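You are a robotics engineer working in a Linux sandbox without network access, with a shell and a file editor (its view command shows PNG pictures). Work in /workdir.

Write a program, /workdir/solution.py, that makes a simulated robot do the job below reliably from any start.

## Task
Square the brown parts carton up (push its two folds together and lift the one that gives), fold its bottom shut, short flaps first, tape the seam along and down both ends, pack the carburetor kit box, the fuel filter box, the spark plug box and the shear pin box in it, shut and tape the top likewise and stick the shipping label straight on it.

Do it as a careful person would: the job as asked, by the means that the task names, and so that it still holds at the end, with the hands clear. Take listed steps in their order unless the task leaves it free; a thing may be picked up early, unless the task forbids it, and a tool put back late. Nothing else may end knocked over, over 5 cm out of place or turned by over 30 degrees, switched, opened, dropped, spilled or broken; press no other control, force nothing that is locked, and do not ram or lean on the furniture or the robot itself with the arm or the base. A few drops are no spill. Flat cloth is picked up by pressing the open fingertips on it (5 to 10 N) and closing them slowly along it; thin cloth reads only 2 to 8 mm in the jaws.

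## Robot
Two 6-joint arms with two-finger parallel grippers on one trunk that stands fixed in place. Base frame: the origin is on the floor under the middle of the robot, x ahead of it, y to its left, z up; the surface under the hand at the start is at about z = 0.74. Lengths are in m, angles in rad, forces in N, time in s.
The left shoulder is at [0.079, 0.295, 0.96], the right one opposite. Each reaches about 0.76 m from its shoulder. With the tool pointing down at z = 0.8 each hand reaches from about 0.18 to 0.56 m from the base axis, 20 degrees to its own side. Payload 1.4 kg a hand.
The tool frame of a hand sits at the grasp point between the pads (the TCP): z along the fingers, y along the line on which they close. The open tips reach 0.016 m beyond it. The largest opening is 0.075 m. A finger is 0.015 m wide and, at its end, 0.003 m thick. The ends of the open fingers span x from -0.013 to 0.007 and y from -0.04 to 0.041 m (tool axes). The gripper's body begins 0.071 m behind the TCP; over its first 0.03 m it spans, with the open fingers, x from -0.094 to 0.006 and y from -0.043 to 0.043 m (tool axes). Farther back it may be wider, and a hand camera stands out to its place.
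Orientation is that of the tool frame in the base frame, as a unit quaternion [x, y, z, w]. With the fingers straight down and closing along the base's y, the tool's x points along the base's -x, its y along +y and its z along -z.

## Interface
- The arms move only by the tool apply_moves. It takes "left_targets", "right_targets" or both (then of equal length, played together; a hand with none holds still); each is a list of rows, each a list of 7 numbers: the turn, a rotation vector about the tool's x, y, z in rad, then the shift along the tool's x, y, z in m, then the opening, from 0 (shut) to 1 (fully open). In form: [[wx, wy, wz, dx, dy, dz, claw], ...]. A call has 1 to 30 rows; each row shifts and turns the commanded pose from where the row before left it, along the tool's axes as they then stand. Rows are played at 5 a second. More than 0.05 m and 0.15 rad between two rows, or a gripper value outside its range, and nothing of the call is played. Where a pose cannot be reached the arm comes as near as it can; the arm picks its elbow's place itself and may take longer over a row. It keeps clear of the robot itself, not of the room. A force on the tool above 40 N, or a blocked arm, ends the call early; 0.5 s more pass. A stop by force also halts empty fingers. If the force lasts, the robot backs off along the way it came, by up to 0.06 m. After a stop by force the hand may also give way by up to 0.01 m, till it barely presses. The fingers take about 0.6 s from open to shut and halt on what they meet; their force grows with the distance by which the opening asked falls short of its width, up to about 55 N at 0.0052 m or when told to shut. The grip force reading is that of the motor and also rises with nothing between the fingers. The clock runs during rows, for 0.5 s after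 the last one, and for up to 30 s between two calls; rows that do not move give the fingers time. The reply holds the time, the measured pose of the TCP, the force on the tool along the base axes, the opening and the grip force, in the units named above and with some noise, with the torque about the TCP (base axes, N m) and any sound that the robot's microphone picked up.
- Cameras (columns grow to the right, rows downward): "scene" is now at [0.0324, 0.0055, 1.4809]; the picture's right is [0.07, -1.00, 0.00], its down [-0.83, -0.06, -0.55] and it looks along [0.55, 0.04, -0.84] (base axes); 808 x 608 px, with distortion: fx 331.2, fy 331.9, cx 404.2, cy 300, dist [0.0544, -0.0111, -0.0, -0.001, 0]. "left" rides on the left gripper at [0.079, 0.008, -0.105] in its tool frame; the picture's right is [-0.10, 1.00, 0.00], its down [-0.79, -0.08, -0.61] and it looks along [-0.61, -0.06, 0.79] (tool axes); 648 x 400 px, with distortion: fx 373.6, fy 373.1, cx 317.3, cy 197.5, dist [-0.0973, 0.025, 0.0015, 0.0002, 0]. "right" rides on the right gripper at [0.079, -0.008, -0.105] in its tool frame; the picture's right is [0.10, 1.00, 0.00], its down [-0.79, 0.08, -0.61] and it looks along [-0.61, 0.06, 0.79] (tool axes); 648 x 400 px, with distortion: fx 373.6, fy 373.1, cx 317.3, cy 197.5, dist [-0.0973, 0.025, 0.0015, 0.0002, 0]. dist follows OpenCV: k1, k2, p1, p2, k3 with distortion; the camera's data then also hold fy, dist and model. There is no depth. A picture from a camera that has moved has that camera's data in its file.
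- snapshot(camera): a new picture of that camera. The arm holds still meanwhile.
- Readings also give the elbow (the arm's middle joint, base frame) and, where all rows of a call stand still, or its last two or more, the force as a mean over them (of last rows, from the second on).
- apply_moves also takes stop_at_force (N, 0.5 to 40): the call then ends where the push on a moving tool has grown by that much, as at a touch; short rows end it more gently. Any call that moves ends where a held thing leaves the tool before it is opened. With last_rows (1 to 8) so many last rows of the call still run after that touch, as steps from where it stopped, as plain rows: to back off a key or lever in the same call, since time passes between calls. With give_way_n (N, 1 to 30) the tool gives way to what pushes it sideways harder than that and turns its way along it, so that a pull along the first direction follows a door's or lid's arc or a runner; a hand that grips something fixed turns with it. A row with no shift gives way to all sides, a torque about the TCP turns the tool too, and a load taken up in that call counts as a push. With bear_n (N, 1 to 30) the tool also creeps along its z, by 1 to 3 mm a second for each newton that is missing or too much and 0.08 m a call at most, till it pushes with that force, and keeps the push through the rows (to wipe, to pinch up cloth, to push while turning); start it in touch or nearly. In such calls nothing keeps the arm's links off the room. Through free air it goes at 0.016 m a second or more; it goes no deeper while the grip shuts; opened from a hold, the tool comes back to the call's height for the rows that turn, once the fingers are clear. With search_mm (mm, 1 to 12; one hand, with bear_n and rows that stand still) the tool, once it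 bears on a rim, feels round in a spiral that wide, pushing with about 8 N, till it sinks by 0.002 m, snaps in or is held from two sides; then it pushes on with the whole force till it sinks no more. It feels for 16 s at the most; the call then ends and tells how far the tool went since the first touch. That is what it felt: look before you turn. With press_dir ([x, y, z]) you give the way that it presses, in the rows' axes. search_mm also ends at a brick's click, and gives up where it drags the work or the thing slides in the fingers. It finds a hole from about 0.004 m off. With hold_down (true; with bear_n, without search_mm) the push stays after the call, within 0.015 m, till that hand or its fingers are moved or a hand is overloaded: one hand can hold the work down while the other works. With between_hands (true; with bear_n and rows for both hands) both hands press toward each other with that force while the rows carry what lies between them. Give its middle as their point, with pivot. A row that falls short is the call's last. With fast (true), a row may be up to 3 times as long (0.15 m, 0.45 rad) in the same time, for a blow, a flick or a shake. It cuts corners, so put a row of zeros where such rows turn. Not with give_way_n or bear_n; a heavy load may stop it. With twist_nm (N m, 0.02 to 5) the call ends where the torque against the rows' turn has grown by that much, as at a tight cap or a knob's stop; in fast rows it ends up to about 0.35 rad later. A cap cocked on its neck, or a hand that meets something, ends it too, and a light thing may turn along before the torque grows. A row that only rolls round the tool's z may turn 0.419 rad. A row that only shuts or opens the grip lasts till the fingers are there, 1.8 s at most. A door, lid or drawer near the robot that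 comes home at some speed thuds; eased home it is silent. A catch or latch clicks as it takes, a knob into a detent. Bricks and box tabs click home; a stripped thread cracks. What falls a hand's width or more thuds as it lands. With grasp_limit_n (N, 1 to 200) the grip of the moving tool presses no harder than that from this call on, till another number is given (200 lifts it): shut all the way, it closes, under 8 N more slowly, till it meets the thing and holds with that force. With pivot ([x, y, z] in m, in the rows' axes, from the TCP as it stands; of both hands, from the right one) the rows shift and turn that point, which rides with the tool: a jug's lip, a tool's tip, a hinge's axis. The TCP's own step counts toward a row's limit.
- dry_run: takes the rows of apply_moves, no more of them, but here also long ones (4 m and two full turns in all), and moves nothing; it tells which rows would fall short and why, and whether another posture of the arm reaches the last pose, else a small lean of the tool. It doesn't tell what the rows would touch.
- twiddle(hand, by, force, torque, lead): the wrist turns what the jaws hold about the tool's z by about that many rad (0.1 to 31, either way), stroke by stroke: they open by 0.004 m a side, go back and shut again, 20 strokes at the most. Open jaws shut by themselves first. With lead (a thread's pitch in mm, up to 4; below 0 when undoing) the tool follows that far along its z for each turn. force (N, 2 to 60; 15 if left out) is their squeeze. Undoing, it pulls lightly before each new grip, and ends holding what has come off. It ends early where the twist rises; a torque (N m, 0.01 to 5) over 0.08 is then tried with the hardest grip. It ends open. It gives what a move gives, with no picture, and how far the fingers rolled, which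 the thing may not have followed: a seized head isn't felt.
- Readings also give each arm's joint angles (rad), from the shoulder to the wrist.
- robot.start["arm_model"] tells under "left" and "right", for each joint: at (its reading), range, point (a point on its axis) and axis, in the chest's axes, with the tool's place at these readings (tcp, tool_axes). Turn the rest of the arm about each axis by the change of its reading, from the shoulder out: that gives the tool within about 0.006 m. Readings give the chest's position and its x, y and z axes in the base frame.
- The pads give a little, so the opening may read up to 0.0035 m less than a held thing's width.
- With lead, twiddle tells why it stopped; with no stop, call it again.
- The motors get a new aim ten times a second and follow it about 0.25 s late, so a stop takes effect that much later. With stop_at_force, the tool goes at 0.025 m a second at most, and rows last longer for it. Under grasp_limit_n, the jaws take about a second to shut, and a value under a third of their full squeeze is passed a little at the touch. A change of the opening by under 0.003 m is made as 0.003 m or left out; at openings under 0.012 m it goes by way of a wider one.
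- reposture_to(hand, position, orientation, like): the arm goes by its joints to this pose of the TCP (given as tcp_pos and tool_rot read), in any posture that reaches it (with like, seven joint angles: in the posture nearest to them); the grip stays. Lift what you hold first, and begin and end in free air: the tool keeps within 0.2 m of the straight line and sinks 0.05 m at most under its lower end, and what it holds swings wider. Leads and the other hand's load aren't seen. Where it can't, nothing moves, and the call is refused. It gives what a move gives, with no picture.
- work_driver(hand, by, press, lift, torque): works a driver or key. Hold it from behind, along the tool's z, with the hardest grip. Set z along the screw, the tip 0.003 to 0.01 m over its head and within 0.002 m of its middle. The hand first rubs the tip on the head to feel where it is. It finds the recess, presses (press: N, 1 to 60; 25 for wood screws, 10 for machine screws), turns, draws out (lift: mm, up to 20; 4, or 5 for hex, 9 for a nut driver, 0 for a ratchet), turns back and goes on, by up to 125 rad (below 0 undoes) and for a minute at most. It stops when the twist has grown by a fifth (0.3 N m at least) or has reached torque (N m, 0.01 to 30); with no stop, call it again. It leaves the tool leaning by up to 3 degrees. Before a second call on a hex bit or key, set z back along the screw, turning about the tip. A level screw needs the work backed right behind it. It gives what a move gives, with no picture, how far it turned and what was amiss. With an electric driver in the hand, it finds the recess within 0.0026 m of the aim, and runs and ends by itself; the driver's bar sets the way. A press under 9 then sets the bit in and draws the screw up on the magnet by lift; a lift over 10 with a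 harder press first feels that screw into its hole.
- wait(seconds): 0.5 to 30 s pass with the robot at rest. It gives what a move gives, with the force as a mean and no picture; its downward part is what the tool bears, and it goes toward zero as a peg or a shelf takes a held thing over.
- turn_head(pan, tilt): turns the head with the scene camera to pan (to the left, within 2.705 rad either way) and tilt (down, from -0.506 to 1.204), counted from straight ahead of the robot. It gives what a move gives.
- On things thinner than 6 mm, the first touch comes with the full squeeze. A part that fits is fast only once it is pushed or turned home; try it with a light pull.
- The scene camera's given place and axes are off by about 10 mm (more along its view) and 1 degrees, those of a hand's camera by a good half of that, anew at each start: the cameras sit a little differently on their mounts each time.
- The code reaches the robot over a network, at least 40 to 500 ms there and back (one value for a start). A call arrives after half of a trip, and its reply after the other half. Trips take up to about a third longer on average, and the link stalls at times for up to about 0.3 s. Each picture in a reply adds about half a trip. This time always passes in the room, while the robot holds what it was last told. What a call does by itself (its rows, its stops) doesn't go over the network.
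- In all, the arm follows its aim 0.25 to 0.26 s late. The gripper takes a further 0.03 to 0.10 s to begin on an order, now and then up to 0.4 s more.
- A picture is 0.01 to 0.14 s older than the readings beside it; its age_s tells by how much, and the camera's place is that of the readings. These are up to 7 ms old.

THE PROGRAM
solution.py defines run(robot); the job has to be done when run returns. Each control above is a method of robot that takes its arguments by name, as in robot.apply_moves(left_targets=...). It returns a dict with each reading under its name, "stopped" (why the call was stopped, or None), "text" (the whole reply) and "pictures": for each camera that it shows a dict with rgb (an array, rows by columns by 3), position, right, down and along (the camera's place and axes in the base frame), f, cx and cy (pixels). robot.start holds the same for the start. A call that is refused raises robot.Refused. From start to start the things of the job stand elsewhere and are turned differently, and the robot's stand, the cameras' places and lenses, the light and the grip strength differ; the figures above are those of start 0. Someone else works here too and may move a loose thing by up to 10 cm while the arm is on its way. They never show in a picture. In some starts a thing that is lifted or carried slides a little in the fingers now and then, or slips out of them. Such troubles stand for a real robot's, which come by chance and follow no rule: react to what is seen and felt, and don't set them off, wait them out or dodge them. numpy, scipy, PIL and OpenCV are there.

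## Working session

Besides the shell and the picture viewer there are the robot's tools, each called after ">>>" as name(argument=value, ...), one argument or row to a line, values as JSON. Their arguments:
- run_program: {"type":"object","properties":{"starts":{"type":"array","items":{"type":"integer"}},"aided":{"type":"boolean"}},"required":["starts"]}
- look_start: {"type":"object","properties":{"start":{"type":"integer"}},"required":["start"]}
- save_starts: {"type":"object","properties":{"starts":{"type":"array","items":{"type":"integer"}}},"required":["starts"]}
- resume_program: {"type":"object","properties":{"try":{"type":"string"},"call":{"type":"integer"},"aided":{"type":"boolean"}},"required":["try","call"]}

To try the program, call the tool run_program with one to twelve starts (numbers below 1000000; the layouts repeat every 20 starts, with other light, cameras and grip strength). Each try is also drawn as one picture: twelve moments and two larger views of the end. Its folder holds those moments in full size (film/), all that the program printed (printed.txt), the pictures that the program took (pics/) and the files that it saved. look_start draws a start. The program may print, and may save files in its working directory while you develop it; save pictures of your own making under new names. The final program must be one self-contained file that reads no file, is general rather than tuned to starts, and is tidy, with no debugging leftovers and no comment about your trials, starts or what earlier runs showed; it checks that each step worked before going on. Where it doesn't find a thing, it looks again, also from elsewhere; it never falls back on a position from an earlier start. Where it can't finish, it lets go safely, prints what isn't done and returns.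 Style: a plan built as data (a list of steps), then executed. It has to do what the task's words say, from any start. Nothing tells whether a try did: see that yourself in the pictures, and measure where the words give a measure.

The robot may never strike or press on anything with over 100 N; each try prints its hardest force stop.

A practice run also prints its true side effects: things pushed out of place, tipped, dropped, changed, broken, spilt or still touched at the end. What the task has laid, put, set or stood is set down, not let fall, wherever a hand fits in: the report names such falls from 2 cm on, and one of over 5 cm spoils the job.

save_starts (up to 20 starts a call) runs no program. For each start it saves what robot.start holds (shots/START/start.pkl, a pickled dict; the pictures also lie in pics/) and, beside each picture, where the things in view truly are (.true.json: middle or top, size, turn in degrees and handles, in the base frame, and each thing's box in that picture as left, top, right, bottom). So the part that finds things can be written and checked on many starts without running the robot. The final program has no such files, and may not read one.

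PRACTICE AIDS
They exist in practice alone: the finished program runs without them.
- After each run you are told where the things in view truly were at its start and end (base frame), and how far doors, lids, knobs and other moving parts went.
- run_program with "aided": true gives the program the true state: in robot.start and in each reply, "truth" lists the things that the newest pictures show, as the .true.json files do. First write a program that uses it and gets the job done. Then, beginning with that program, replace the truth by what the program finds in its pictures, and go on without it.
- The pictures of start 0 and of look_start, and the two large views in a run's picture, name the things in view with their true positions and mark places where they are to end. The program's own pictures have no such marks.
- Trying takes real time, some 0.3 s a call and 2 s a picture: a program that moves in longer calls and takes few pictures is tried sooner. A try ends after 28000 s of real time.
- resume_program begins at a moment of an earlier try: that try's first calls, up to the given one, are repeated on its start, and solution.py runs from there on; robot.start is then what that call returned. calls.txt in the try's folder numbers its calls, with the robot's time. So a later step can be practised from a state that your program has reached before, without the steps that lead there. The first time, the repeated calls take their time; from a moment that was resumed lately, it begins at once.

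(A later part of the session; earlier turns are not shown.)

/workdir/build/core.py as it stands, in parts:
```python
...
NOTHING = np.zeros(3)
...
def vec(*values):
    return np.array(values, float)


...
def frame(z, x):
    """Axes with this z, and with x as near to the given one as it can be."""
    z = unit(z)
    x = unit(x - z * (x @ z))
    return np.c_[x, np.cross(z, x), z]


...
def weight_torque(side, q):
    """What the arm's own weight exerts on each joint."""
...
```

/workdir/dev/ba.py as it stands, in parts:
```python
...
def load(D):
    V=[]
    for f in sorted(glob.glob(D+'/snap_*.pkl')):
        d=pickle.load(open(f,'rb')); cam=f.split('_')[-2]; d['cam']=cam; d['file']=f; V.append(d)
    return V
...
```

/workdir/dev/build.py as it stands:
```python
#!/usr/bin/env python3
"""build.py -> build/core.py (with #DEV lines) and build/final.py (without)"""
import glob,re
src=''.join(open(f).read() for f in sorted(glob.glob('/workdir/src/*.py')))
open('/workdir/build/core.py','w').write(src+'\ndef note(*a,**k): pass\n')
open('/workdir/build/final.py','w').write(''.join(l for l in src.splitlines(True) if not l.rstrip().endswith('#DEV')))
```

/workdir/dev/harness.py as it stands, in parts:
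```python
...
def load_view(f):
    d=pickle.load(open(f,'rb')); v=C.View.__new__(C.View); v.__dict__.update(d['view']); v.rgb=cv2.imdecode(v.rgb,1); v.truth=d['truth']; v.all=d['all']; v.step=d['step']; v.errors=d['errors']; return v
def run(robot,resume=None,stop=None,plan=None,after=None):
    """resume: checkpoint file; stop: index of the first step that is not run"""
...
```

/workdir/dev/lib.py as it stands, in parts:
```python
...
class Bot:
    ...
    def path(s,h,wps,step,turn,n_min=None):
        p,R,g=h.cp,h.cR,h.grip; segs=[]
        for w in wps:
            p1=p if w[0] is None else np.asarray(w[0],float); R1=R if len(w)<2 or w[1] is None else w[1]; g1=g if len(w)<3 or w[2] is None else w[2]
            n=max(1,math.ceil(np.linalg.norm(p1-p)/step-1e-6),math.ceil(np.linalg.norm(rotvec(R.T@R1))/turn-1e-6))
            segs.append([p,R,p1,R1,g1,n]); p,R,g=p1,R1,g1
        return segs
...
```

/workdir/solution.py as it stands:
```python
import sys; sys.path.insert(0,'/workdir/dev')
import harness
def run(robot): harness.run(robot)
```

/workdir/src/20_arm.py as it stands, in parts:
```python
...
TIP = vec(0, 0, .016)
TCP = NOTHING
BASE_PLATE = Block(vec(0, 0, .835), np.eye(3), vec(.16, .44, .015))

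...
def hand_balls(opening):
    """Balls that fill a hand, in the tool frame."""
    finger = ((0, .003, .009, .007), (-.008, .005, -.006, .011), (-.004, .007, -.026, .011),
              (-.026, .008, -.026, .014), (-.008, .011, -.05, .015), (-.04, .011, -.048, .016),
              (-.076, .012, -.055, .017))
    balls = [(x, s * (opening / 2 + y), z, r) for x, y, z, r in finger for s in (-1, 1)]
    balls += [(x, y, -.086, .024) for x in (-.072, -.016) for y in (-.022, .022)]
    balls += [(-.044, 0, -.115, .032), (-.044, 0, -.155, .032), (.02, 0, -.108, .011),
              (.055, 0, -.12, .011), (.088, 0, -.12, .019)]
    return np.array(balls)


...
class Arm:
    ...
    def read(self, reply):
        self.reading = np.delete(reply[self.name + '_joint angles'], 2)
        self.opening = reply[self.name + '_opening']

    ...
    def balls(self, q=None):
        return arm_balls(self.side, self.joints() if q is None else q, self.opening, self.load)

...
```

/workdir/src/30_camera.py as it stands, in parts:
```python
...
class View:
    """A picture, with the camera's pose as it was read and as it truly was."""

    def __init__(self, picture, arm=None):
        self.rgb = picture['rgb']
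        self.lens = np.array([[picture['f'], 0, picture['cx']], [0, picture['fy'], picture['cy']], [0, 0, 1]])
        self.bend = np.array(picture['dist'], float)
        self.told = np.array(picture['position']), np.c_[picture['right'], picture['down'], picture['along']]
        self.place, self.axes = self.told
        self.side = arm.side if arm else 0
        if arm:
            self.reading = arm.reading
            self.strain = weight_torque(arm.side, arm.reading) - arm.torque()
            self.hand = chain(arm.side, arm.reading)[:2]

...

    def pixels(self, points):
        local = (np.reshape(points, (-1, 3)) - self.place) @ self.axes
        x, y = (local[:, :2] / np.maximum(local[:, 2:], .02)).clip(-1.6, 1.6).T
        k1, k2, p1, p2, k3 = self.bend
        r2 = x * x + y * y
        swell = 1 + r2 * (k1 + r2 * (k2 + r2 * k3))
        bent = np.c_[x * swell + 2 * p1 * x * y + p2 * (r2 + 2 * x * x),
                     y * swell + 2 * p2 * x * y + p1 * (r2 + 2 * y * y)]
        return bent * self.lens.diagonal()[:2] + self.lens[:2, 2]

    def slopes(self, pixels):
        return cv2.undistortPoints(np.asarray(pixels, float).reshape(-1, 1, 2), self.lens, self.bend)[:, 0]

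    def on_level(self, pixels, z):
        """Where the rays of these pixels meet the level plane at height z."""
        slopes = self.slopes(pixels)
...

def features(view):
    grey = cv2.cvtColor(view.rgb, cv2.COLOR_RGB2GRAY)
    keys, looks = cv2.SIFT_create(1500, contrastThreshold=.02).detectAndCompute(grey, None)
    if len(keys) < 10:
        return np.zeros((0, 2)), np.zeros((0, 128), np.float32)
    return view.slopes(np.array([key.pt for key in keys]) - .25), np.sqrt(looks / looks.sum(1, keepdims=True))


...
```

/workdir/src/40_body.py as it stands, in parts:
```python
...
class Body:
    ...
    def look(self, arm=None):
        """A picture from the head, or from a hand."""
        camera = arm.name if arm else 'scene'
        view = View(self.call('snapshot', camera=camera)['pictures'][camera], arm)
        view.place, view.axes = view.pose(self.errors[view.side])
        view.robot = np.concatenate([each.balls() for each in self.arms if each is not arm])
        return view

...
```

>>> run_program(
  starts=[0,1,2,4,5,6,7,10,12,14],
  aided=true,
)

```text
start 0: the program ran to its end; ended at 108 s after 61 calls; force stops 0; side effects: none; picture: runs/062_start0/film.png
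truly, at the start (base frame, m): brown parts carton middle [0.413, 0.027, 0.742], turned -75.0 degrees; carburetor kit box middle [0.301, 0.264, 0.757], turned 61.0 degrees; brown parts carton inside top [0.368, 0.015, 0.818], turned -75.0 degrees; fuel filter box middle [0.413, 0.206, 0.761], turned 171.0 degrees; spark plug box middle [0.573, 0.145, 0.753], turned 87.0 degrees; shear pin box middle [0.355, 0.4, 0.755], turned 145.0 degrees; shipping label middle [0.621, -0.263, 0.815], turned -75.0 degrees; brown parts carton back bottom flap middle [0.364, -0.142, 0.751], turned to 0.0 degrees (shut 90.0, open 0.0); brown parts carton front bottom flap middle [0.325, 0.003, 0.742], turned to 0.0 degrees (shut 90.0, open 0.0); brown parts carton left bottom flap middle [0.321, 0.033, 0.748], turned to 0.0 degrees (shut 90.0, open 0.0); brown parts carton back wall middle [0.452, -0.118, 0.751], turned to 178.0 degrees (shut 90.0, open 0.0); brown parts carton left wall middle [0.406, 0.056, 0.748], turned to 2.0 degrees (shut 90.0, open 0.0); brown parts carton back top flap middle [0.541, -0.094, 0.751], turned to 0.0 degrees (shut 90.0, open 0.0); brown parts carton left top flap middle [0.49, 0.079, 0.748], turned to 0.0 degrees (shut 90.0, open 0.0); brown parts carton front top flap middle [0.502, 0.05, 0.742], turned to 0.0 degrees (shut 90.0, open 0.0); red tape gun middle [0.379, -0.373, 0.769], turned -5.0 degrees
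truly, at the end (base frame, m): carburetor kit box middle [0.301, 0.264, 0.757], turned 61.0 degrees; brown parts carton inside top [0.368, 0.015, 0.818], turned -75.0 degrees; fuel filter box middle [0.413, 0.206, 0.761], turned 171.0 degrees; spark plug box middle [0.573, 0.145, 0.753], turned 87.0 degrees; shear pin box middle [0.355, 0.4, 0.755], turned 145.0 degrees; shipping label middle [0.621, -0.263, 0.815], turned -75.0 degrees; red tape gun middle [0.379, -0.373, 0.769], turned -5.0 degrees
truly, parts that move: brown parts carton back bottom flap turns from 90 (shut) to 0 (open) degrees: 0 at the start, 0 to 0 on the way, 0 at the end; brown parts carton front bottom flap turns from 90 (shut) to 0 (open) degrees: 0 at the start, 0 to 0 on the way, 0 at the end; brown parts carton left bottom flap turns from 90 (shut) to 0 (open) degrees: 0 at the start, 0 to 0 on the way, 0 at the end; brown parts carton back wall turns from 90 (shut) to 0 (open) degrees: 178 at the start, 178 to 178 on the way, 178 at the end; brown parts carton left wall turns from 90 (shut) to 0 (open) degrees: 2 at the start, 2 to 2 on the way, 2 at the end; brown parts carton back top flap turns from 90 (shut) to 0 (open) degrees: 0 at the start, 0 to 0 on the way, 0 at the end; brown parts carton left top flap turns from 90 (shut) to 0 (open) degrees: 0 at the start, 0 to 0 on the way, 0 at the end; brown parts carton front top flap turns from 90 (shut) to 0 (open) degrees: 0 at the start, 0 to 0 on the way, 0 at the end
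done

start 1: the program ran to its end; ended at 112 s after 61 calls; force stops 0; side effects: none; picture: runs/062_start1/film.png
truly, at the start (base frame, m): brown parts carton middle [0.48, 0.015, 0.742], turned -90.0 degrees; carburetor kit box middle [0.596, 0.358, 0.757], turned -162.0 degrees; brown parts carton inside top [0.433, 0.015, 0.818], turned -90.0 degrees; fuel filter box middle [0.438, 0.406, 0.761], turned -26.0 degrees; spark plug box middle [0.59, 0.214, 0.753], turned -137.0 degrees; shear pin box middle [0.374, 0.302, 0.755], turned -178.0 degrees; shipping label middle [0.65, -0.305, 0.815], turned -90.0 degrees; brown parts carton back bottom flap middle [0.389, -0.135, 0.751], turned to 0.0 degrees (shut 90.0, open 0.0); brown parts carton front bottom flap middle [0.389, 0.015, 0.742], turned to 0.0 degrees (shut 90.0, open 0.0); brown parts carton left bottom flap middle [0.393, 0.045, 0.748], turned to 0.0 degrees (shut 90.0, open 0.0); brown parts carton back wall middle [0.48, -0.135, 0.751], turned to 178.0 degrees (shut 90.0, open 0.0); brown parts carton left wall middle [0.48, 0.045, 0.748], turned to 2.0 degrees (shut 90.0, open 0.0); brown parts carton back top flap middle [0.571, -0.135, 0.751], turned to 0.0 degrees (shut 90.0, open 0.0); brown parts carton front top flap middle [0.571, 0.015, 0.742], turned to 0.0 degrees (shut 90.0, open 0.0); brown parts carton left top flap middle [0.567, 0.045, 0.748], turned to 0.0 degrees (shut 90.0, open 0.0); red tape gun middle [0.489, -0.441, 0.769], turned 2.0 degrees
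truly, at the end (base frame, m): carburetor kit box middle [0.596, 0.358, 0.757], turned -162.0 degrees; brown parts carton inside top [0.433, 0.015, 0.818], turned -90.0 degrees; fuel filter box middle [0.438, 0.406, 0.761], turned -26.0 degrees; spark plug box middle [0.59, 0.214, 0.753], turned -137.0 degrees; shear pin box middle [0.374, 0.302, 0.755], turned -178.0 degrees; shipping label middle [0.65, -0.305, 0.815], turned -90.0 degrees; red tape gun middle [0.489, -0.441, 0.769], turned 2.0 degrees
truly, parts that move: brown parts carton back bottom flap turns from 90 (shut) to 0 (open) degrees: 0 at the start, 0 to 0 on the way, 0 at the end; brown parts carton front bottom flap turns from 90 (shut) to 0 (open) degrees: 0 at the start, 0 to 0 on the way, 0 at the end; brown parts carton left bottom flap turns from 90 (shut) to 0 (open) degrees: 0 at the start, 0 to 0 on the way, 0 at the end; brown parts carton back wall turns from 90 (shut) to 0 (open) degrees: 178 at the start, 178 to 178 on the way, 178 at the end; brown parts carton left wall turns from 90 (shut) to 0 (open) degrees: 2 at the start, 2 to 2 on the way, 2 at the end; brown parts carton back top flap turns from 90 (shut) to 0 (open) degrees: 0 at the start, 0 to 0 on the way, 0 at the end; brown parts carton front top flap turns from 90 (shut) to 0 (open) degrees: 0 at the start, 0 to 0 on the way, 0 at the end; brown parts carton left top flap turns from 90 (shut) to 0 (open) degrees: 0 at the start, 0 to 0 on the way, 0 at the end
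done

start 2: the program ran to its end; ended at 102 s after 61 calls; force stops 0; side effects: none; picture: runs/062_start2/film.png
truly, at the start (base frame, m): brown parts carton middle [0.359, -0.049, 0.742], turned -71.0 degrees; carburetor kit box middle [0.316, 0.298, 0.757], turned 180.0 degrees; brown parts carton inside top [0.315, -0.064, 0.818], turned -71.0 degrees; fuel filter box middle [0.542, 0.258, 0.761], turned -8.0 degrees; spark plug box middle [0.3, 0.145, 0.753], turned -114.0 degrees; shear pin box middle [0.535, 0.149, 0.755], turned -52.0 degrees; shipping label middle [0.666, -0.315, 0.815], turned -95.0 degrees; brown parts carton front bottom flap middle [0.273, -0.078, 0.742], turned to 0.0 degrees (shut 90.0, open 0.0); brown parts carton left bottom flap middle [0.267, -0.049, 0.748], turned to 0.0 degrees (shut 90.0, open 0.0); brown parts carton back bottom flap middle [0.322, -0.22, 0.751], turned to 0.0 degrees (shut 90.0, open 0.0); brown parts carton left wall middle [0.349, -0.02, 0.748], turned to 2.0 degrees (shut 90.0, open 0.0); brown parts carton back wall middle [0.408, -0.19, 0.751], turned to 178.0 degrees (shut 90.0, open 0.0); brown parts carton left top flap middle [0.432, 0.008, 0.748], turned to 0.0 degrees (shut 90.0, open 0.0); brown parts carton front top flap middle [0.446, -0.019, 0.742], turned to 0.0 degrees (shut 90.0, open 0.0); brown parts carton back top flap middle [0.495, -0.16, 0.751], turned to 0.0 degrees (shut 90.0, open 0.0); red tape gun middle [0.433, -0.41, 0.769], turned -2.0 degrees
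truly, at the end (base frame, m): carburetor kit box middle [0.316, 0.298, 0.757], turned 180.0 degrees; brown parts carton inside top [0.315, -0.064, 0.818], turned -71.0 degrees; fuel filter box middle [0.542, 0.258, 0.761], turned -8.0 degrees; spark plug box middle [0.3, 0.145, 0.753], turned -114.0 degrees; shear pin box middle [0.535, 0.149, 0.755], turned -52.0 degrees; shipping label middle [0.666, -0.315, 0.815], turned -95.0 degrees; red tape gun middle [0.433, -0.41, 0.769], turned -2.0 degrees; brown parts carton back bottom flap middle [0.322, -0.22, 0.751], turned to 0.0 degrees (shut 90.0, open 0.0); brown parts carton back wall middle [0.408, -0.19, 0.751], turned to 178.0 degrees (shut 90.0, open 0.0)
truly, parts that move: brown parts carton front bottom flap turns from 90 (shut) to 0 (open) degrees: 0 at the start, 0 to 0 on the way, 0 at the end; brown parts carton left bottom flap turns from 90 (shut) to 0 (open) degrees: 0 at the start, 0 to 0 on the way, 0 at the end; brown parts carton back bottom flap turns from 90 (shut) to 0 (open) degrees: 0 at the start, 0 to 0 on the way, 0 at the end; brown parts carton left wall turns from 90 (shut) to 0 (open) degrees: 2 at the start, 2 to 2 on the way, 2 at the end; brown parts carton back wall turns from 90 (shut) to 0 (open) degrees: 178 at the start, 178 to 178 on the way, 178 at the end; brown parts carton left top flap turns from 90 (shut) to 0 (open) degrees: 0 at the start, 0 to 0 on the way, 0 at the end; brown parts carton front top flap turns from 90 (shut) to 0 (open) degrees: 0 at the start, 0 to 0 on the way, 0 at the end; brown parts carton back top flap turns from 90 (shut) to 0 (open) degrees: 0 at the start, 0 to 0 on the way, 0 at the end
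done

start 4: the program ran to its end; ended at 97 s after 61 calls; force stops 0; side effects: none; picture: runs/062_start4/film.png
truly, at the start (base frame, m): brown parts carton middle [0.486, 0.032, 0.742], turned -103.0 degrees; carburetor kit box middle [0.486, 0.302, 0.757], turned 117.0 degrees; brown parts carton inside top [0.44, 0.043, 0.818], turned -103.0 degrees; fuel filter box middle [0.503, 0.441, 0.761], turned -79.0 degrees; spark plug box middle [0.37, 0.311, 0.753], turned -159.0 degrees; shear pin box middle [0.416, 0.464, 0.755], turned 71.0 degrees; brown parts carton back bottom flap middle [0.363, -0.092, 0.751], turned to 0.0 degrees (shut 90.0, open 0.0); brown parts carton front bottom flap middle [0.397, 0.053, 0.742], turned to 0.0 degrees (shut 90.0, open 0.0); brown parts carton left bottom flap middle [0.408, 0.082, 0.748], turned to 0.0 degrees (shut 90.0, open 0.0); brown parts carton back wall middle [0.452, -0.113, 0.751], turned to 178.0 degrees (shut 90.0, open 0.0); brown parts carton left wall middle [0.493, 0.062, 0.748], turned to 2.0 degrees (shut 90.0, open 0.0); brown parts carton back top flap middle [0.54, -0.134, 0.751], turned to 0.0 degrees (shut 90.0, open 0.0); brown parts carton front top flap middle [0.575, 0.012, 0.742], turned to 0.0 degrees (shut 90.0, open 0.0); brown parts carton left top flap middle [0.578, 0.042, 0.748], turned to 0.0 degrees (shut 90.0, open 0.0); red tape gun middle [0.424, -0.353, 0.769], turned 1.0 degrees
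truly, at the end (base frame, m): carburetor kit box middle [0.486, 0.302, 0.757], turned 117.0 degrees; brown parts carton inside top [0.44, 0.043, 0.818], turned -103.0 degrees; fuel filter box middle [0.503, 0.441, 0.761], turned -79.0 degrees; spark plug box middle [0.37, 0.311, 0.753], turned -159.0 degrees; shear pin box middle [0.416, 0.464, 0.755], turned 71.0 degrees; shipping label middle [0.674, -0.242, 0.815], turned -92.0 degrees; red tape gun middle [0.424, -0.353, 0.769], turned 1.0 degrees
truly, parts that move: brown parts carton back bottom flap turns from 90 (shut) to 0 (open) degrees: 0 at the start, 0 to 0 on the way, 0 at the end; brown parts carton front bottom flap turns from 90 (shut) to 0 (open) degrees: 0 at the start, 0 to 0 on the way, 0 at the end; brown parts carton left bottom flap turns from 90 (shut) to 0 (open) degrees: 0 at the start, 0 to 0 on the way, 0 at the end; brown parts carton back wall turns from 90 (shut) to 0 (open) degrees: 178 at the start, 178 to 178 on the way, 178 at the end; brown parts carton left wall turns from 90 (shut) to 0 (open) degrees: 2 at the start, 2 to 2 on the way, 2 at the end; brown parts carton back top flap turns from 90 (shut) to 0 (open) degrees: 0 at the start, 0 to 0 on the way, 0 at the end; brown parts carton front top flap turns from 90 (shut) to 0 (open) degrees: 0 at the start, 0 to 0 on the way, 0 at the end; brown parts carton left top flap turns from 90 (shut) to 0 (open) degrees: 0 at the start, 0 to 0 on the way, 0 at the end
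done

start 5: the program ran to its end; ended at 95 s after 61 calls; force stops 0; side effects: none; picture: runs/062_start5/film.png
truly, at the start (base frame, m): brown parts carton middle [0.43, -0.035, 0.742], turned -90.0 degrees; carburetor kit box middle [0.529, 0.322, 0.757], turned -129.0 degrees; brown parts carton inside top [0.383, -0.035, 0.818], turned -90.0 degrees; fuel filter box middle [0.48, 0.202, 0.761], turned 113.0 degrees; spark plug box middle [0.34, 0.181, 0.753], turned -32.0 degrees; shear pin box middle [0.321, 0.377, 0.755], turned -175.0 degrees; shipping label middle [0.6, -0.355, 0.815], turned -90.0 degrees; red tape gun middle [0.439, -0.491, 0.769], turned 2.0 degrees; brown parts carton left bottom flap middle [0.343, -0.005, 0.748], turned to 0.0 degrees (shut 90.0, open 0.0); brown parts carton left wall middle [0.43, -0.005, 0.748], turned to 2.0 degrees (shut 90.0, open 0.0); brown parts carton front bottom flap middle [0.339, -0.035, 0.742], turned to 0.0 degrees (shut 90.0, open 0.0); brown parts carton right bottom flap middle [0.343, -0.215, 0.744], turned to -0.0 degrees (shut 90.0, open 0.0); brown parts carton back bottom flap middle [0.339, -0.185, 0.751], turned to 0.0 degrees (shut 90.0, open 0.0); brown parts carton left top flap middle [0.517, -0.005, 0.748], turned to 0.0 degrees (shut 90.0, open 0.0); brown parts carton right wall middle [0.43, -0.215, 0.744], turned to 2.0 degrees (shut 90.0, open 0.0); brown parts carton back wall middle [0.43, -0.185, 0.751], turned to 178.0 degrees (shut 90.0, open 0.0)
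truly, at the end (base frame, m): carburetor kit box middle [0.529, 0.322, 0.757], turned -129.0 degrees; brown parts carton inside top [0.383, -0.035, 0.818], turned -90.0 degrees; fuel filter box middle [0.48, 0.202, 0.761], turned 113.0 degrees; spark plug box middle [0.34, 0.181, 0.753], turned -32.0 degrees; shear pin box middle [0.321, 0.377, 0.755], turned -175.0 degrees; shipping label middle [0.6, -0.355, 0.815], turned -90.0 degrees; red tape gun middle [0.439, -0.491, 0.769], turned 2.0 degrees; brown parts carton back bottom flap middle [0.339, -0.185, 0.751], turned to 0.0 degrees (shut 90.0, open 0.0)
truly, parts that move: brown parts carton left bottom flap turns from 90 (shut) to 0 (open) degrees: 0 at the start, 0 to 0 on the way, 0 at the end; brown parts carton left wall turns from 90 (shut) to 0 (open) degrees: 2 at the start, 2 to 2 on the way, 2 at the end; brown parts carton front bottom flap turns from 90 (shut) to 0 (open) degrees: 0 at the start, 0 to 0 on the way, 0 at the end; brown parts carton right bottom flap turns from 90 (shut) to 0 (open) degrees: -0 at the start, -0 to -0 on the way, -0 at the end; brown parts carton back bottom flap turns from 90 (shut) to 0 (open) degrees: 0 at the start, 0 to 0 on the way, 0 at the end; brown parts carton left top flap turns from 90 (shut) to 0 (open) degrees: 0 at the start, 0 to 0 on the way, 0 at the end; brown parts carton right wall turns from 90 (shut) to 0 (open) degrees: 2 at the start, 2 to 2 on the way, 2 at the end; brown parts carton back wall turns from 90 (shut) to 0 (open) degrees: 178 at the start, 178 to 178 on the way, 178 at the end
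done

start 6: the program ran to its end; ended at 101 s after 61 calls; force stops 0; side effects: none; picture: runs/062_start6/film.png
truly, at the start (base frame, m): carburetor kit box middle [0.629, 0.15, 0.757], turned 6.0 degrees; brown parts carton inside top [0.249, -0.147, 0.818], turned -104.0 degrees; fuel filter box middle [0.513, 0.075, 0.761], turned -151.0 degrees; spark plug box middle [0.345, 0.072, 0.753], turned -134.0 degrees; shear pin box middle [0.519, 0.231, 0.755], turned -135.0 degrees; shipping label middle [0.223, -0.471, 0.815], turned -147.0 degrees; brown parts carton front top flap middle [0.384, -0.181, 0.742], turned to 0.0 degrees (shut 90.0, open 0.0); brown parts carton left top flap middle [0.387, -0.151, 0.748], turned to 0.0 degrees (shut 90.0, open 0.0); brown parts carton back top flap middle [0.348, -0.326, 0.751], turned to 0.0 degrees (shut 90.0, open 0.0); brown parts carton back wall middle [0.259, -0.304, 0.751], turned to 178.0 degrees (shut 90.0, open 0.0); brown parts carton left wall middle [0.302, -0.129, 0.748], turned to 2.0 degrees (shut 90.0, open 0.0); brown parts carton front bottom flap middle [0.207, -0.137, 0.742], turned to 0.0 degrees (shut 90.0, open 0.0); brown parts carton left bottom flap middle [0.218, -0.108, 0.748], turned to 0.0 degrees (shut 90.0, open 0.0); brown parts carton back bottom flap middle [0.17, -0.282, 0.751], turned to 0.0 degrees (shut 90.0, open 0.0); label feeder middle [0.238, -0.493, 0.777], turned -147.0 degrees; carton leaflet middle [0.614, -0.409, 0.873], turned -137.0 degrees
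truly, at the end (base frame, m): carburetor kit box middle [0.629, 0.15, 0.757], turned 6.0 degrees; brown parts carton inside top [0.249, -0.147, 0.818], turned -104.0 degrees; fuel filter box middle [0.513, 0.075, 0.761], turned -151.0 degrees; spark plug box middle [0.345, 0.072, 0.753], turned -134.0 degrees; shear pin box middle [0.519, 0.231, 0.755], turned -135.0 degrees; shipping label middle [0.223, -0.471, 0.815], turned -147.0 degrees; label feeder middle [0.238, -0.493, 0.777], turned -147.0 degrees; red tape gun middle [0.065, -0.572, 0.769], turned -36.0 degrees; brown parts carton back wall middle [0.259, -0.304, 0.751], turned to 178.0 degrees (shut 90.0, open 0.0); brown parts carton back top flap middle [0.348, -0.326, 0.751], turned to 0.0 degrees (shut 90.0, open 0.0); brown parts carton back bottom flap middle [0.17, -0.282, 0.751], turned to 0.0 degrees (shut 90.0, open 0.0); carton leaflet middle [0.614, -0.409, 0.873], turned -137.0 degrees; brown parts carton front top flap middle [0.384, -0.181, 0.742], turned to 0.0 degrees (shut 90.0, open 0.0)
truly, parts that move: brown parts carton front top flap turns from 90 (shut) to 0 (open) degrees: 0 at the start, 0 to 0 on the way, 0 at the end; brown parts carton left top flap turns from 90 (shut) to 0 (open) degrees: 0 at the start, 0 to 0 on the way, 0 at the end; brown parts carton back top flap turns from 90 (shut) to 0 (open) degrees: 0 at the start, 0 to 0 on the way, 0 at the end; brown parts carton back wall turns from 90 (shut) to 0 (open) degrees: 178 at the start, 178 to 178 on the way, 178 at the end; brown parts carton left wall turns from 90 (shut) to 0 (open) degrees: 2 at the start, 2 to 2 on the way, 2 at the end; brown parts carton front bottom flap turns from 90 (shut) to 0 (open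) degrees: 0 at the start, 0 to 0 on the way, 0 at the end; brown parts carton left bottom flap turns from 90 (shut) to 0 (open) degrees: 0 at the start, 0 to 0 on the way, 0 at the end; brown parts carton back bottom flap turns from 90 (shut) to 0 (open) degrees: 0 at the start, 0 to 0 on the way, 0 at the end
done

start 7: the program ran to its end; ended at 107 s after 61 calls; force stops 0; side effects: none; picture: runs/062_start7/film.png
truly, at the start (base frame, m): brown parts carton middle [0.458, -0.125, 0.742], turned -104.0 degrees; carburetor kit box middle [0.542, 0.147, 0.757], turned -168.0 degrees; brown parts carton inside top [0.413, -0.114, 0.818], turned -104.0 degrees; fuel filter box middle [0.665, -0.044, 0.761], turned -176.0 degrees; spark plug box middle [0.385, 0.133, 0.753], turned -159.0 degrees; shear pin box middle [0.52, 0.288, 0.755], turned 14.0 degrees; shipping label middle [0.706, -0.412, 0.815], turned -69.0 degrees; brown parts carton back bottom flap middle [0.334, -0.248, 0.751], turned to 0.0 degrees (shut 90.0, open 0.0); brown parts carton front bottom flap middle [0.37, -0.103, 0.742], turned to 0.0 degrees (shut 90.0, open 0.0); brown parts carton left bottom flap middle [0.381, -0.075, 0.748], turned to 0.0 degrees (shut 90.0, open 0.0); brown parts carton back wall middle [0.422, -0.27, 0.751], turned to 178.0 degrees (shut 90.0, open 0.0); brown parts carton left wall middle [0.466, -0.096, 0.748], turned to 2.0 degrees (shut 90.0, open 0.0); brown parts carton back top flap middle [0.511, -0.293, 0.751], turned to 0.0 degrees (shut 90.0, open 0.0); brown parts carton front top flap middle [0.547, -0.147, 0.742], turned to 0.0 degrees (shut 90.0, open 0.0); brown parts carton left top flap middle [0.551, -0.117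, 0.748], turned to 0.0 degrees (shut 90.0, open 0.0)
truly, at the end (base frame, m): brown parts carton middle [0.458, -0.125, 0.742], turned -104.0 degrees; carburetor kit box middle [0.542, 0.147, 0.757], turned -168.0 degrees; brown parts carton inside top [0.413, -0.114, 0.818], turned -104.0 degrees; fuel filter box middle [0.665, -0.044, 0.761], turned -176.0 degrees; spark plug box middle [0.385, 0.133, 0.753], turned -159.0 degrees; shear pin box middle [0.52, 0.288, 0.755], turned 14.0 degrees; shipping label middle [0.706, -0.412, 0.815], turned -69.0 degrees; brown parts carton back bottom flap middle [0.334, -0.248, 0.751], turned to 0.0 degrees (shut 90.0, open 0.0); brown parts carton right wall middle [0.415, -0.3, 0.744], turned to 2.0 degrees (shut 90.0, open 0.0); brown parts carton back wall middle [0.422, -0.27, 0.751], turned to 178.0 degrees (shut 90.0, open 0.0); brown parts carton right top flap middle [0.5, -0.321, 0.744], turned to -0.0 degrees (shut 90.0, open 0.0); red tape gun middle [0.541, -0.572, 0.769], turned 1.0 degrees; brown parts carton back top flap middle [0.511, -0.293, 0.751], turned to 0.0 degrees (shut 90.0, open 0.0)
truly, parts that move: brown parts carton back bottom flap turns from 90 (shut) to 0 (open) degrees: 0 at the start, 0 to 0 on the way, 0 at the end; brown parts carton front bottom flap turns from 90 (shut) to 0 (open) degrees: 0 at the start, 0 to 0 on the way, 0 at the end; brown parts carton left bottom flap turns from 90 (shut) to 0 (open) degrees: 0 at the start, 0 to 0 on the way, 0 at the end; brown parts carton back wall turns from 90 (shut) to 0 (open) degrees: 178 at the start, 178 to 178 on the way, 178 at the end; brown parts carton left wall turns from 90 (shut) to 0 (open) degrees: 2 at the start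, 2 to 2 on the way, 2 at the end; brown parts carton back top flap turns from 90 (shut) to 0 (open) degrees: 0 at the start, 0 to 0 on the way, 0 at the end; brown parts carton front top flap turns from 90 (shut) to 0 (open) degrees: 0 at the start, 0 to 0 on the way, 0 at the end; brown parts carton left top flap turns from 90 (shut) to 0 (open) degrees: 0 at the start, 0 to 0 on the way, 0 at the end
done

start 10: the program ran to its end; ended at 108 s after 61 calls; force stops 0; side effects: none; picture: runs/062_start10/film.png
truly, at the start (base frame, m): brown parts carton middle [0.272, -0.085, 0.742], turned -78.0 degrees; carburetor kit box middle [0.481, 0.024, 0.757], turned 22.0 degrees; brown parts carton inside top [0.226, -0.094, 0.818], turned -78.0 degrees; fuel filter box middle [0.421, 0.347, 0.761], turned 62.0 degrees; spark plug box middle [0.3, 0.142, 0.753], turned -81.0 degrees; shear pin box middle [0.273, 0.265, 0.755], turned -81.0 degrees; shipping label middle [0.565, -0.389, 0.815], turned -80.0 degrees; brown parts carton back top flap middle [0.392, -0.213, 0.751], turned to 0.0 degrees (shut 90.0, open 0.0); brown parts carton back wall middle [0.303, -0.231, 0.751], turned to 178.0 degrees (shut 90.0, open 0.0); brown parts carton front top flap middle [0.361, -0.066, 0.742], turned to 0.0 degrees (shut 90.0, open 0.0); brown parts carton left top flap middle [0.351, -0.037, 0.748], turned to 0.0 degrees (shut 90.0, open 0.0); brown parts carton back bottom flap middle [0.213, -0.25, 0.751], turned to 0.0 degrees (shut 90.0, open 0.0); brown parts carton left wall middle [0.266, -0.055, 0.748], turned to 2.0 degrees (shut 90.0, open 0.0); brown parts carton front bottom flap middle [0.183, -0.104, 0.742], turned to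 0.0 degrees (shut 90.0, open 0.0); brown parts carton left bottom flap middle [0.18, -0.073, 0.748], turned to 0.0 degrees (shut 90.0, open 0.0); red tape gun middle [0.328, -0.419, 0.769], turned -6.0 degrees
truly, at the end (base frame, m): carburetor kit box middle [0.481, 0.024, 0.757], turned 22.0 degrees; brown parts carton inside top [0.226, -0.094, 0.818], turned -78.0 degrees; fuel filter box middle [0.421, 0.347, 0.761], turned 62.0 degrees; spark plug box middle [0.3, 0.142, 0.753], turned -81.0 degrees; shear pin box middle [0.273, 0.265, 0.755], turned -81.0 degrees; shipping label middle [0.565, -0.389, 0.815], turned -80.0 degrees; red tape gun middle [0.328, -0.419, 0.769], turned -6.0 degrees; brown parts carton back bottom flap middle [0.213, -0.25, 0.751], turned to 0.0 degrees (shut 90.0, open 0.0); brown parts carton back wall middle [0.303, -0.231, 0.751], turned to 178.0 degrees (shut 90.0, open 0.0); brown parts carton back top flap middle [0.392, -0.213, 0.751], turned to 0.0 degrees (shut 90.0, open 0.0); label feeder middle [0.591, -0.384, 0.777], turned -80.0 degrees
truly, parts that move: brown parts carton back top flap turns from 90 (shut) to 0 (open) degrees: 0 at the start, 0 to 0 on the way, 0 at the end; brown parts carton back wall turns from 90 (shut) to 0 (open) degrees: 178 at the start, 178 to 178 on the way, 178 at the end; brown parts carton front top flap turns from 90 (shut) to 0 (open) degrees: 0 at the start, 0 to 0 on the way, 0 at the end; brown parts carton left top flap turns from 90 (shut) to 0 (open) degrees: 0 at the start, 0 to 0 on the way, 0 at the end; brown parts carton back bottom flap turns from 90 (shut) to 0 (open) degrees: 0 at the start, 0 to 0 on the way, 0 at the end; brown parts carton left wall turns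 from 90 (shut) to 0 (open) degrees: 2 at the start, 2 to 2 on the way, 2 at the end; brown parts carton front bottom flap turns from 90 (shut) to 0 (open) degrees: 0 at the start, 0 to 0 on the way, 0 at the end; brown parts carton left bottom flap turns from 90 (shut) to 0 (open) degrees: 0 at the start, 0 to 0 on the way, 0 at the end
done

start 12: the program ran to its end; ended at 108 s after 61 calls; force stops 0; side effects: none; picture: runs/062_start12/film.png
truly, at the start (base frame, m): brown parts carton middle [0.422, 0.019, 0.742], turned -82.0 degrees; carburetor kit box middle [0.422, 0.247, 0.757], turned -101.0 degrees; brown parts carton inside top [0.375, 0.012, 0.818], turned -82.0 degrees; fuel filter box middle [0.404, 0.355, 0.761], turned 0.0 degrees; spark plug box middle [0.221, 0.347, 0.753], turned -162.0 degrees; shear pin box middle [0.278, 0.185, 0.755], turned 44.0 degrees; shipping label middle [0.392, -0.353, 0.815], turned -91.0 degrees; brown parts carton back bottom flap middle [0.352, -0.142, 0.751], turned to 0.0 degrees (shut 90.0, open 0.0); brown parts carton front bottom flap middle [0.331, 0.006, 0.742], turned to 0.0 degrees (shut 90.0, open 0.0); brown parts carton back wall middle [0.443, -0.13, 0.751], turned to 178.0 degrees (shut 90.0, open 0.0); brown parts carton left bottom flap middle [0.331, 0.036, 0.748], turned to 0.0 degrees (shut 90.0, open 0.0); brown parts carton left wall middle [0.418, 0.049, 0.748], turned to 2.0 degrees (shut 90.0, open 0.0); brown parts carton back top flap middle [0.533, -0.117, 0.751], turned to 0.0 degrees (shut 90.0, open 0.0); brown parts carton front top flap middle [0.512, 0.031, 0.742], turned to 0.0 degrees (shut 90.0, open 0.0); brown parts carton left top flap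 middle [0.504, 0.061, 0.748], turned to 0.0 degrees (shut 90.0, open 0.0); label feeder middle [0.418, -0.353, 0.777], turned -91.0 degrees
truly, at the end (base frame, m): carburetor kit box middle [0.422, 0.247, 0.757], turned -101.0 degrees; brown parts carton inside top [0.375, 0.012, 0.818], turned -82.0 degrees; fuel filter box middle [0.404, 0.355, 0.761], turned 0.0 degrees; spark plug box middle [0.221, 0.347, 0.753], turned -162.0 degrees; shear pin box middle [0.278, 0.185, 0.755], turned 44.0 degrees; shipping label middle [0.392, -0.353, 0.815], turned -91.0 degrees; red tape gun middle [0.346, -0.522, 0.769], turned 6.0 degrees; label feeder middle [0.418, -0.353, 0.777], turned -91.0 degrees
truly, parts that move: brown parts carton back bottom flap turns from 90 (shut) to 0 (open) degrees: 0 at the start, 0 to 0 on the way, 0 at the end; brown parts carton front bottom flap turns from 90 (shut) to 0 (open) degrees: 0 at the start, 0 to 0 on the way, 0 at the end; brown parts carton back wall turns from 90 (shut) to 0 (open) degrees: 178 at the start, 178 to 178 on the way, 178 at the end; brown parts carton left bottom flap turns from 90 (shut) to 0 (open) degrees: 0 at the start, 0 to 0 on the way, 0 at the end; brown parts carton left wall turns from 90 (shut) to 0 (open) degrees: 2 at the start, 2 to 2 on the way, 2 at the end; brown parts carton back top flap turns from 90 (shut) to 0 (open) degrees: 0 at the start, 0 to 0 on the way, 0 at the end; brown parts carton front top flap turns from 90 (shut) to 0 (open) degrees: 0 at the start, 0 to 0 on the way, 0 at the end; brown parts carton left top flap turns from 90 (shut) to 0 (open) degrees: 0 at the start, 0 to 0 on the way, 0 at the end
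done

start 14: the program ran to its end; ended at 125 s after 61 calls; force stops 0; side effects: none; picture: runs/062_start14/film.png
truly, at the start (base frame, m): brown parts carton middle [0.248, 0.019, 0.742], turned -87.0 degrees; carburetor kit box middle [0.417, 0.276, 0.757], turned -2.0 degrees; brown parts carton inside top [0.201, 0.016, 0.818], turned -87.0 degrees; fuel filter box middle [0.386, 0.189, 0.761], turned 143.0 degrees; spark plug box middle [0.242, 0.265, 0.753], turned -20.0 degrees; shear pin box middle [0.244, 0.393, 0.755], turned -167.0 degrees; shipping label middle [0.518, -0.277, 0.815], turned -79.0 degrees; brown parts carton back wall middle [0.257, -0.131, 0.751], turned to 178.0 degrees (shut 90.0, open 0.0); brown parts carton back top flap middle [0.348, -0.125, 0.751], turned to 0.0 degrees (shut 90.0, open 0.0); brown parts carton left wall middle [0.246, 0.049, 0.748], turned to 2.0 degrees (shut 90.0, open 0.0); brown parts carton front top flap middle [0.339, 0.024, 0.742], turned to 0.0 degrees (shut 90.0, open 0.0); brown parts carton left top flap middle [0.333, 0.054, 0.748], turned to 0.0 degrees (shut 90.0, open 0.0); brown parts carton back bottom flap middle [0.166, -0.136, 0.751], turned to 0.0 degrees (shut 90.0, open 0.0); brown parts carton left bottom flap middle [0.159, 0.044, 0.748], turned to 0.0 degrees (shut 90.0, open 0.0); carton leaflet middle [0.656, 0.142, 0.873], turned -93.0 degrees; label feeder middle [0.543, -0.272, 0.777], turned -79.0 degrees
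truly, at the end (base frame, m): carburetor kit box middle [0.417, 0.276, 0.757], turned -2.0 degrees; brown parts carton inside top [0.201, 0.016, 0.818], turned -87.0 degrees; fuel filter box middle [0.386, 0.189, 0.761], turned 143.0 degrees; spark plug box middle [0.242, 0.265, 0.753], turned -20.0 degrees; shear pin box middle [0.244, 0.393, 0.755], turned -167.0 degrees; shipping label middle [0.518, -0.277, 0.815], turned -79.0 degrees; red tape gun middle [0.339, -0.441, 0.769], turned 2.0 degrees
truly, parts that move: brown parts carton back wall turns from 90 (shut) to 0 (open) degrees: 178 at the start, 178 to 178 on the way, 178 at the end; brown parts carton back top flap turns from 90 (shut) to 0 (open) degrees: 0 at the start, 0 to 0 on the way, 0 at the end; brown parts carton left wall turns from 90 (shut) to 0 (open) degrees: 2 at the start, 2 to 2 on the way, 2 at the end; brown parts carton front top flap turns from 90 (shut) to 0 (open) degrees: 0 at the start, 0 to 0 on the way, 0 at the end; brown parts carton left top flap turns from 90 (shut) to 0 (open) degrees: 0 at the start, 0 to 0 on the way, 0 at the end; brown parts carton back bottom flap turns from 90 (shut) to 0 (open) degrees: 0 at the start, 0 to 0 on the way, 0 at the end; brown parts carton left bottom flap turns from 90 (shut) to 0 (open) degrees: 0 at the start, 0 to 0 on the way, 0 at the end; brown parts carton front bottom flap turns from 90 (shut) to 0 (open) degrees: 0 at the start, 0 to 0 on the way, 0 at the end
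done
```

```bash
cd /workdir
for d in runs/062_*; do tail -4 $d/log.txt | grep -v look | tr '\n' ' '; echo; done; python3 - <<'E'
import sys,pickle,glob; sys.path[:0]=['/workdir/dev']
from harness import *
for D in sorted(glob.glob('/workdir/runs/062_*'))[:5]:
    raw=pickle.load(open(D+'/raw.pkl','rb'))
    for a,side in ((0,1),(1,-1)):
        E=[];Sg=[];G=[]; prev=None; W=[]
        for k,(n,st,arms) in enumerate(raw):
            rd,aim=arms[a]
            if prev is not None and abs(aim-prev).max()>.01 and k+1<len(raw) and n+1==raw[k+1][0]:
                E.append(aim-raw[k+1][2][a][0]); Sg.append(np.sign(aim-prev)*(abs(aim-prev)>.06)); G.append(C.weight_torque(side,rd)); W.append(raw[k+1][2][a][0]-rd)
            prev=aim
        E,Sg,G=map(np.array,(E,Sg,G)); out=[]
        for j in range(6):
            m=Sg[:,j]!=0; A=np.c_[Sg[m,j],G[m,j]]; x=np.linalg.lstsq(A,E[m,j],rcond=None)[0]; out.append(f'{x[0]*1e3:.1f}/{x[1]*1e3:.1f}/{(E[m,j]-A@x).std()*1e3:.1f}')
        print(D[-7:],side,*out,'creep',abs(np.array(W)).max(0)*1e3)
E
```

```text
#60 R 262,-499,1031 e2,0,0 o75   |      802 357m END done t 100 real 113 
#60 R 264,-499,1031 e4,1,1 o75   |      842 395m END done t 104 real 119 
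#60 R 262,-499,1029 e1,0,-1 o75   |      747 367m END done t 100 real 116 
#60 R 260,-501,1030 e0,-1,0 o75   |      717 438m END done t 99 real 113 
#60 R 262,-498,1031 e2,2,1 o75   |      741 354m END done t 113 real 131 
#60 R 262,-500,1028 e2,-1,-1 o75   |      775 308m END done t 94 real 106 
#60 R 262,-499,1028 e2,1,-2 o75   |      704 388m END done t 89 real 102 
#60 R 261,-497,1033 e2,2,3 o75   |      703 347m END done t 88 real 106 
#60 R 262,-497,1028 e2,2,-1 o75   |      735 649m END done t 90 real 114 
#60 R 260,-498,1031 e1,2,1 o75   | C[440,-198,746]y-104t0     769 448m END done t 100 real 111 
_start0 1 2.7/0.0/1.7 8.3/0.0/5.1 7.5/0.0/6.0 4.9/-5.5/8.4 5.2/-1.9/2.1 3.5/148.4/5.5 creep [2. 3. 3. 0. 3. 2.]
_start0 -1 1.8/0.0/1.5 10.2/-0.2/5.0 3.0/0.2/7.5 5.7/-8.7/5.8 7.3/-4.8/1.9 2.5/208.2/3.7 creep [2. 3. 4. 4. 4. 3.]
_start1 1 3.3/0.0/4.6 12.6/-0.3/4.8 10.9/-0.4/8.7 3.7/-8.8/10.3 2.1/-14.5/4.2 3.3/225.7/2.7 creep [3. 2. 2. 2. 2. 2.]
_start1 -1 5.3/0.0/3.1 9.5/-0.2/5.1 5.4/1.1/5.3 6.3/2.2/3.7 7.6/-1.1/3.0 6.6/46.3/4.7 creep [2. 2. 5. 2. 5. 6.]
start10 1 0.2/0.0/2.1 7.9/0.1/3.9 5.5/0.1/3.7 -0.1/-9.0/5.9 5.1/-7.6/3.2 5.5/31.7/7.1 creep [0. 2. 3. 0. 2. 2.]
start10 -1 3.9/0.0/2.8 9.3/-0.7/5.2 1.7/1.6/9.0 3.2/-2.8/3.2 5.7/-16.7/2.9 2.8/-164.2/4.8 creep [ 2.  5.  1.  1.  4. 14.]
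start12 1 2.2/0.0/3.6 11.9/-0.2/6.7 7.3/0.4/11.2 8.7/-7.1/9.8 6.7/-5.0/2.2 1.5/85.5/4.5 creep [3. 0. 2. 2. 2. 2.]
start12 -1 1.3/0.0/2.9 9.9/0.4/6.5 8.5/-0.8/10.7 5.0/-7.4/9.3 5.9/-4.2/2.2 3.1/-66.4/4.7 creep [ 2. 16.  9. 16.  2.  2.]
start14 1 3.5/0.0/2.1 11.0/-1.0/6.2 1.6/2.1/8.9 0.8/-12.6/7.2 6.9/-11.1/3.4 6.7/-180.5/4.7 creep [1. 0. 0. 2. 3. 1.]
start14 -1 3.9/0.0/2.4 9.1/-0.6/3.6 2.8/1.4/6.4 3.2/-5.5/3.9 5.9/-8.3/2.7 4.2/45.9/3.7 creep [0. 4. 3. 5. 2. 2.]
```

```bash
cd /workdir; python3 - <<'E'
import re
s=open('src/30_camera.py').read()
a=s.index("    def pixels(self, points):"); b=s.index("def features(view):")
s=s[:a]+'''    def pixels(self, points):
        local = (np.reshape(points, (-1, 3)) - self.place) @ self.axes
        return local[:, :2] / np.maximum(local[:, 2:], .02) * self.focus + self.middle

    def slopes(self, pixels):
        return (np.reshape(pixels, (-1, 2)) - self.middle) / self.focus

    def on_level(self, pixels, z):
        """Where the rays of these pixels meet the level plane at height z."""
        slopes = self.slopes(pixels)
        rays = np.c_[slopes, np.ones(len(slopes))] @ self.axes.T
        return self.place + rays * (z - self.place[2]) / np.minimum(rays[:, 2:], -.01)


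'''+s[b:]
s=s.replace('''        self.rgb = picture['rgb']
        self.lens = np.array([[picture['f'], 0, picture['cx']], [0, picture['fy'], picture['cy']], [0, 0, 1]])
        self.bend = np.array(picture['dist'], float)
''','''        self.focus, self.middle = vec(picture['f'], picture['fy']), vec(picture['cx'], picture['cy'])
        lens = np.r_[np.c_[np.diag(self.focus), self.middle], [Z]]
        straight = cv2.initUndistortRectifyMap(lens, np.array(picture['dist'], float), None, lens,
                                               picture['rgb'].shape[1::-1], cv2.CV_32FC1)
        self.rgb = cv2.remap(picture['rgb'], *straight, cv2.INTER_CUBIC, borderMode=cv2.BORDER_REPLICATE)
        self.robot = np.zeros((0, 4))
''').replace('"""A picture, with','"""An undistorted picture, with')
open('src/30_camera.py','w').write(s)
s=open('src/40_body.py').read()
s=s.replace("        view.robot = np.concatenate([each.balls() for each in self.arms if each is not arm])\n","        view.robot = np.concatenate([each.balls()[:FINGER_BALLS if each is arm else None] for each in self.arms])\n")
open('src/40_body.py','w').write(s)
s=open('src/20_arm.py').read()
s=s.replace("TCP = NOTHING\n","FINGER_BALLS = 14\n").replace('"""Balls that fill a hand, in the tool frame."""','"""Balls that fill a hand, in the tool frame; those of the fingers come first."""')
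open('src/20_arm.py','w').write(s)
# convert the saved survey views
import glob,pickle,cv2,numpy as np
for f in glob.glob('runs/062_*/v*.pkl'):
    d=pickle.load(open(f,'rb')); v=d['view']
    if 'lens' not in v: continue
    im=cv2.imdecode(v['rgb'],1); K=v.pop('lens'); m=cv2.initUndistortRectifyMap(K,v.pop('bend'),None,K,im.shape[1::-1],cv2.CV_32FC1)
    v['rgb']=cv2.imencode('.png',cv2.remap(im,*m,cv2.INTER_CUBIC,borderMode=cv2.BORDER_REPLICATE))[1]; v['focus']=K.diagonal()[:2].copy(); v['middle']=K[:2,2].copy(); pickle.dump(d,open(f,'wb'))
E
python3 dev/build.py; python3 - <<'E'
import sys; sys.path[:0]=['/workdir/dev']
from harness import *
D='/workdir/runs/062_start6'; F=sorted(glob.glob(D+'/v*.pkl')); V=[load_view(f) for f in F]
t=[cv2.resize(v.rgb,(388,240),interpolation=cv2.INTER_AREA) for v in V[4:20]]
top=np.hstack([cv2.resize(V[k].rgb,(776,584),interpolation=cv2.INTER_AREA) for k in (2,3)])
cv2.imwrite('/workdir/pics/a.png',np.vstack([top]+[np.hstack(t[i:i+4]) for i in (0,4,8,12)])[...,::-1])
E
```

```text
(no output)
```

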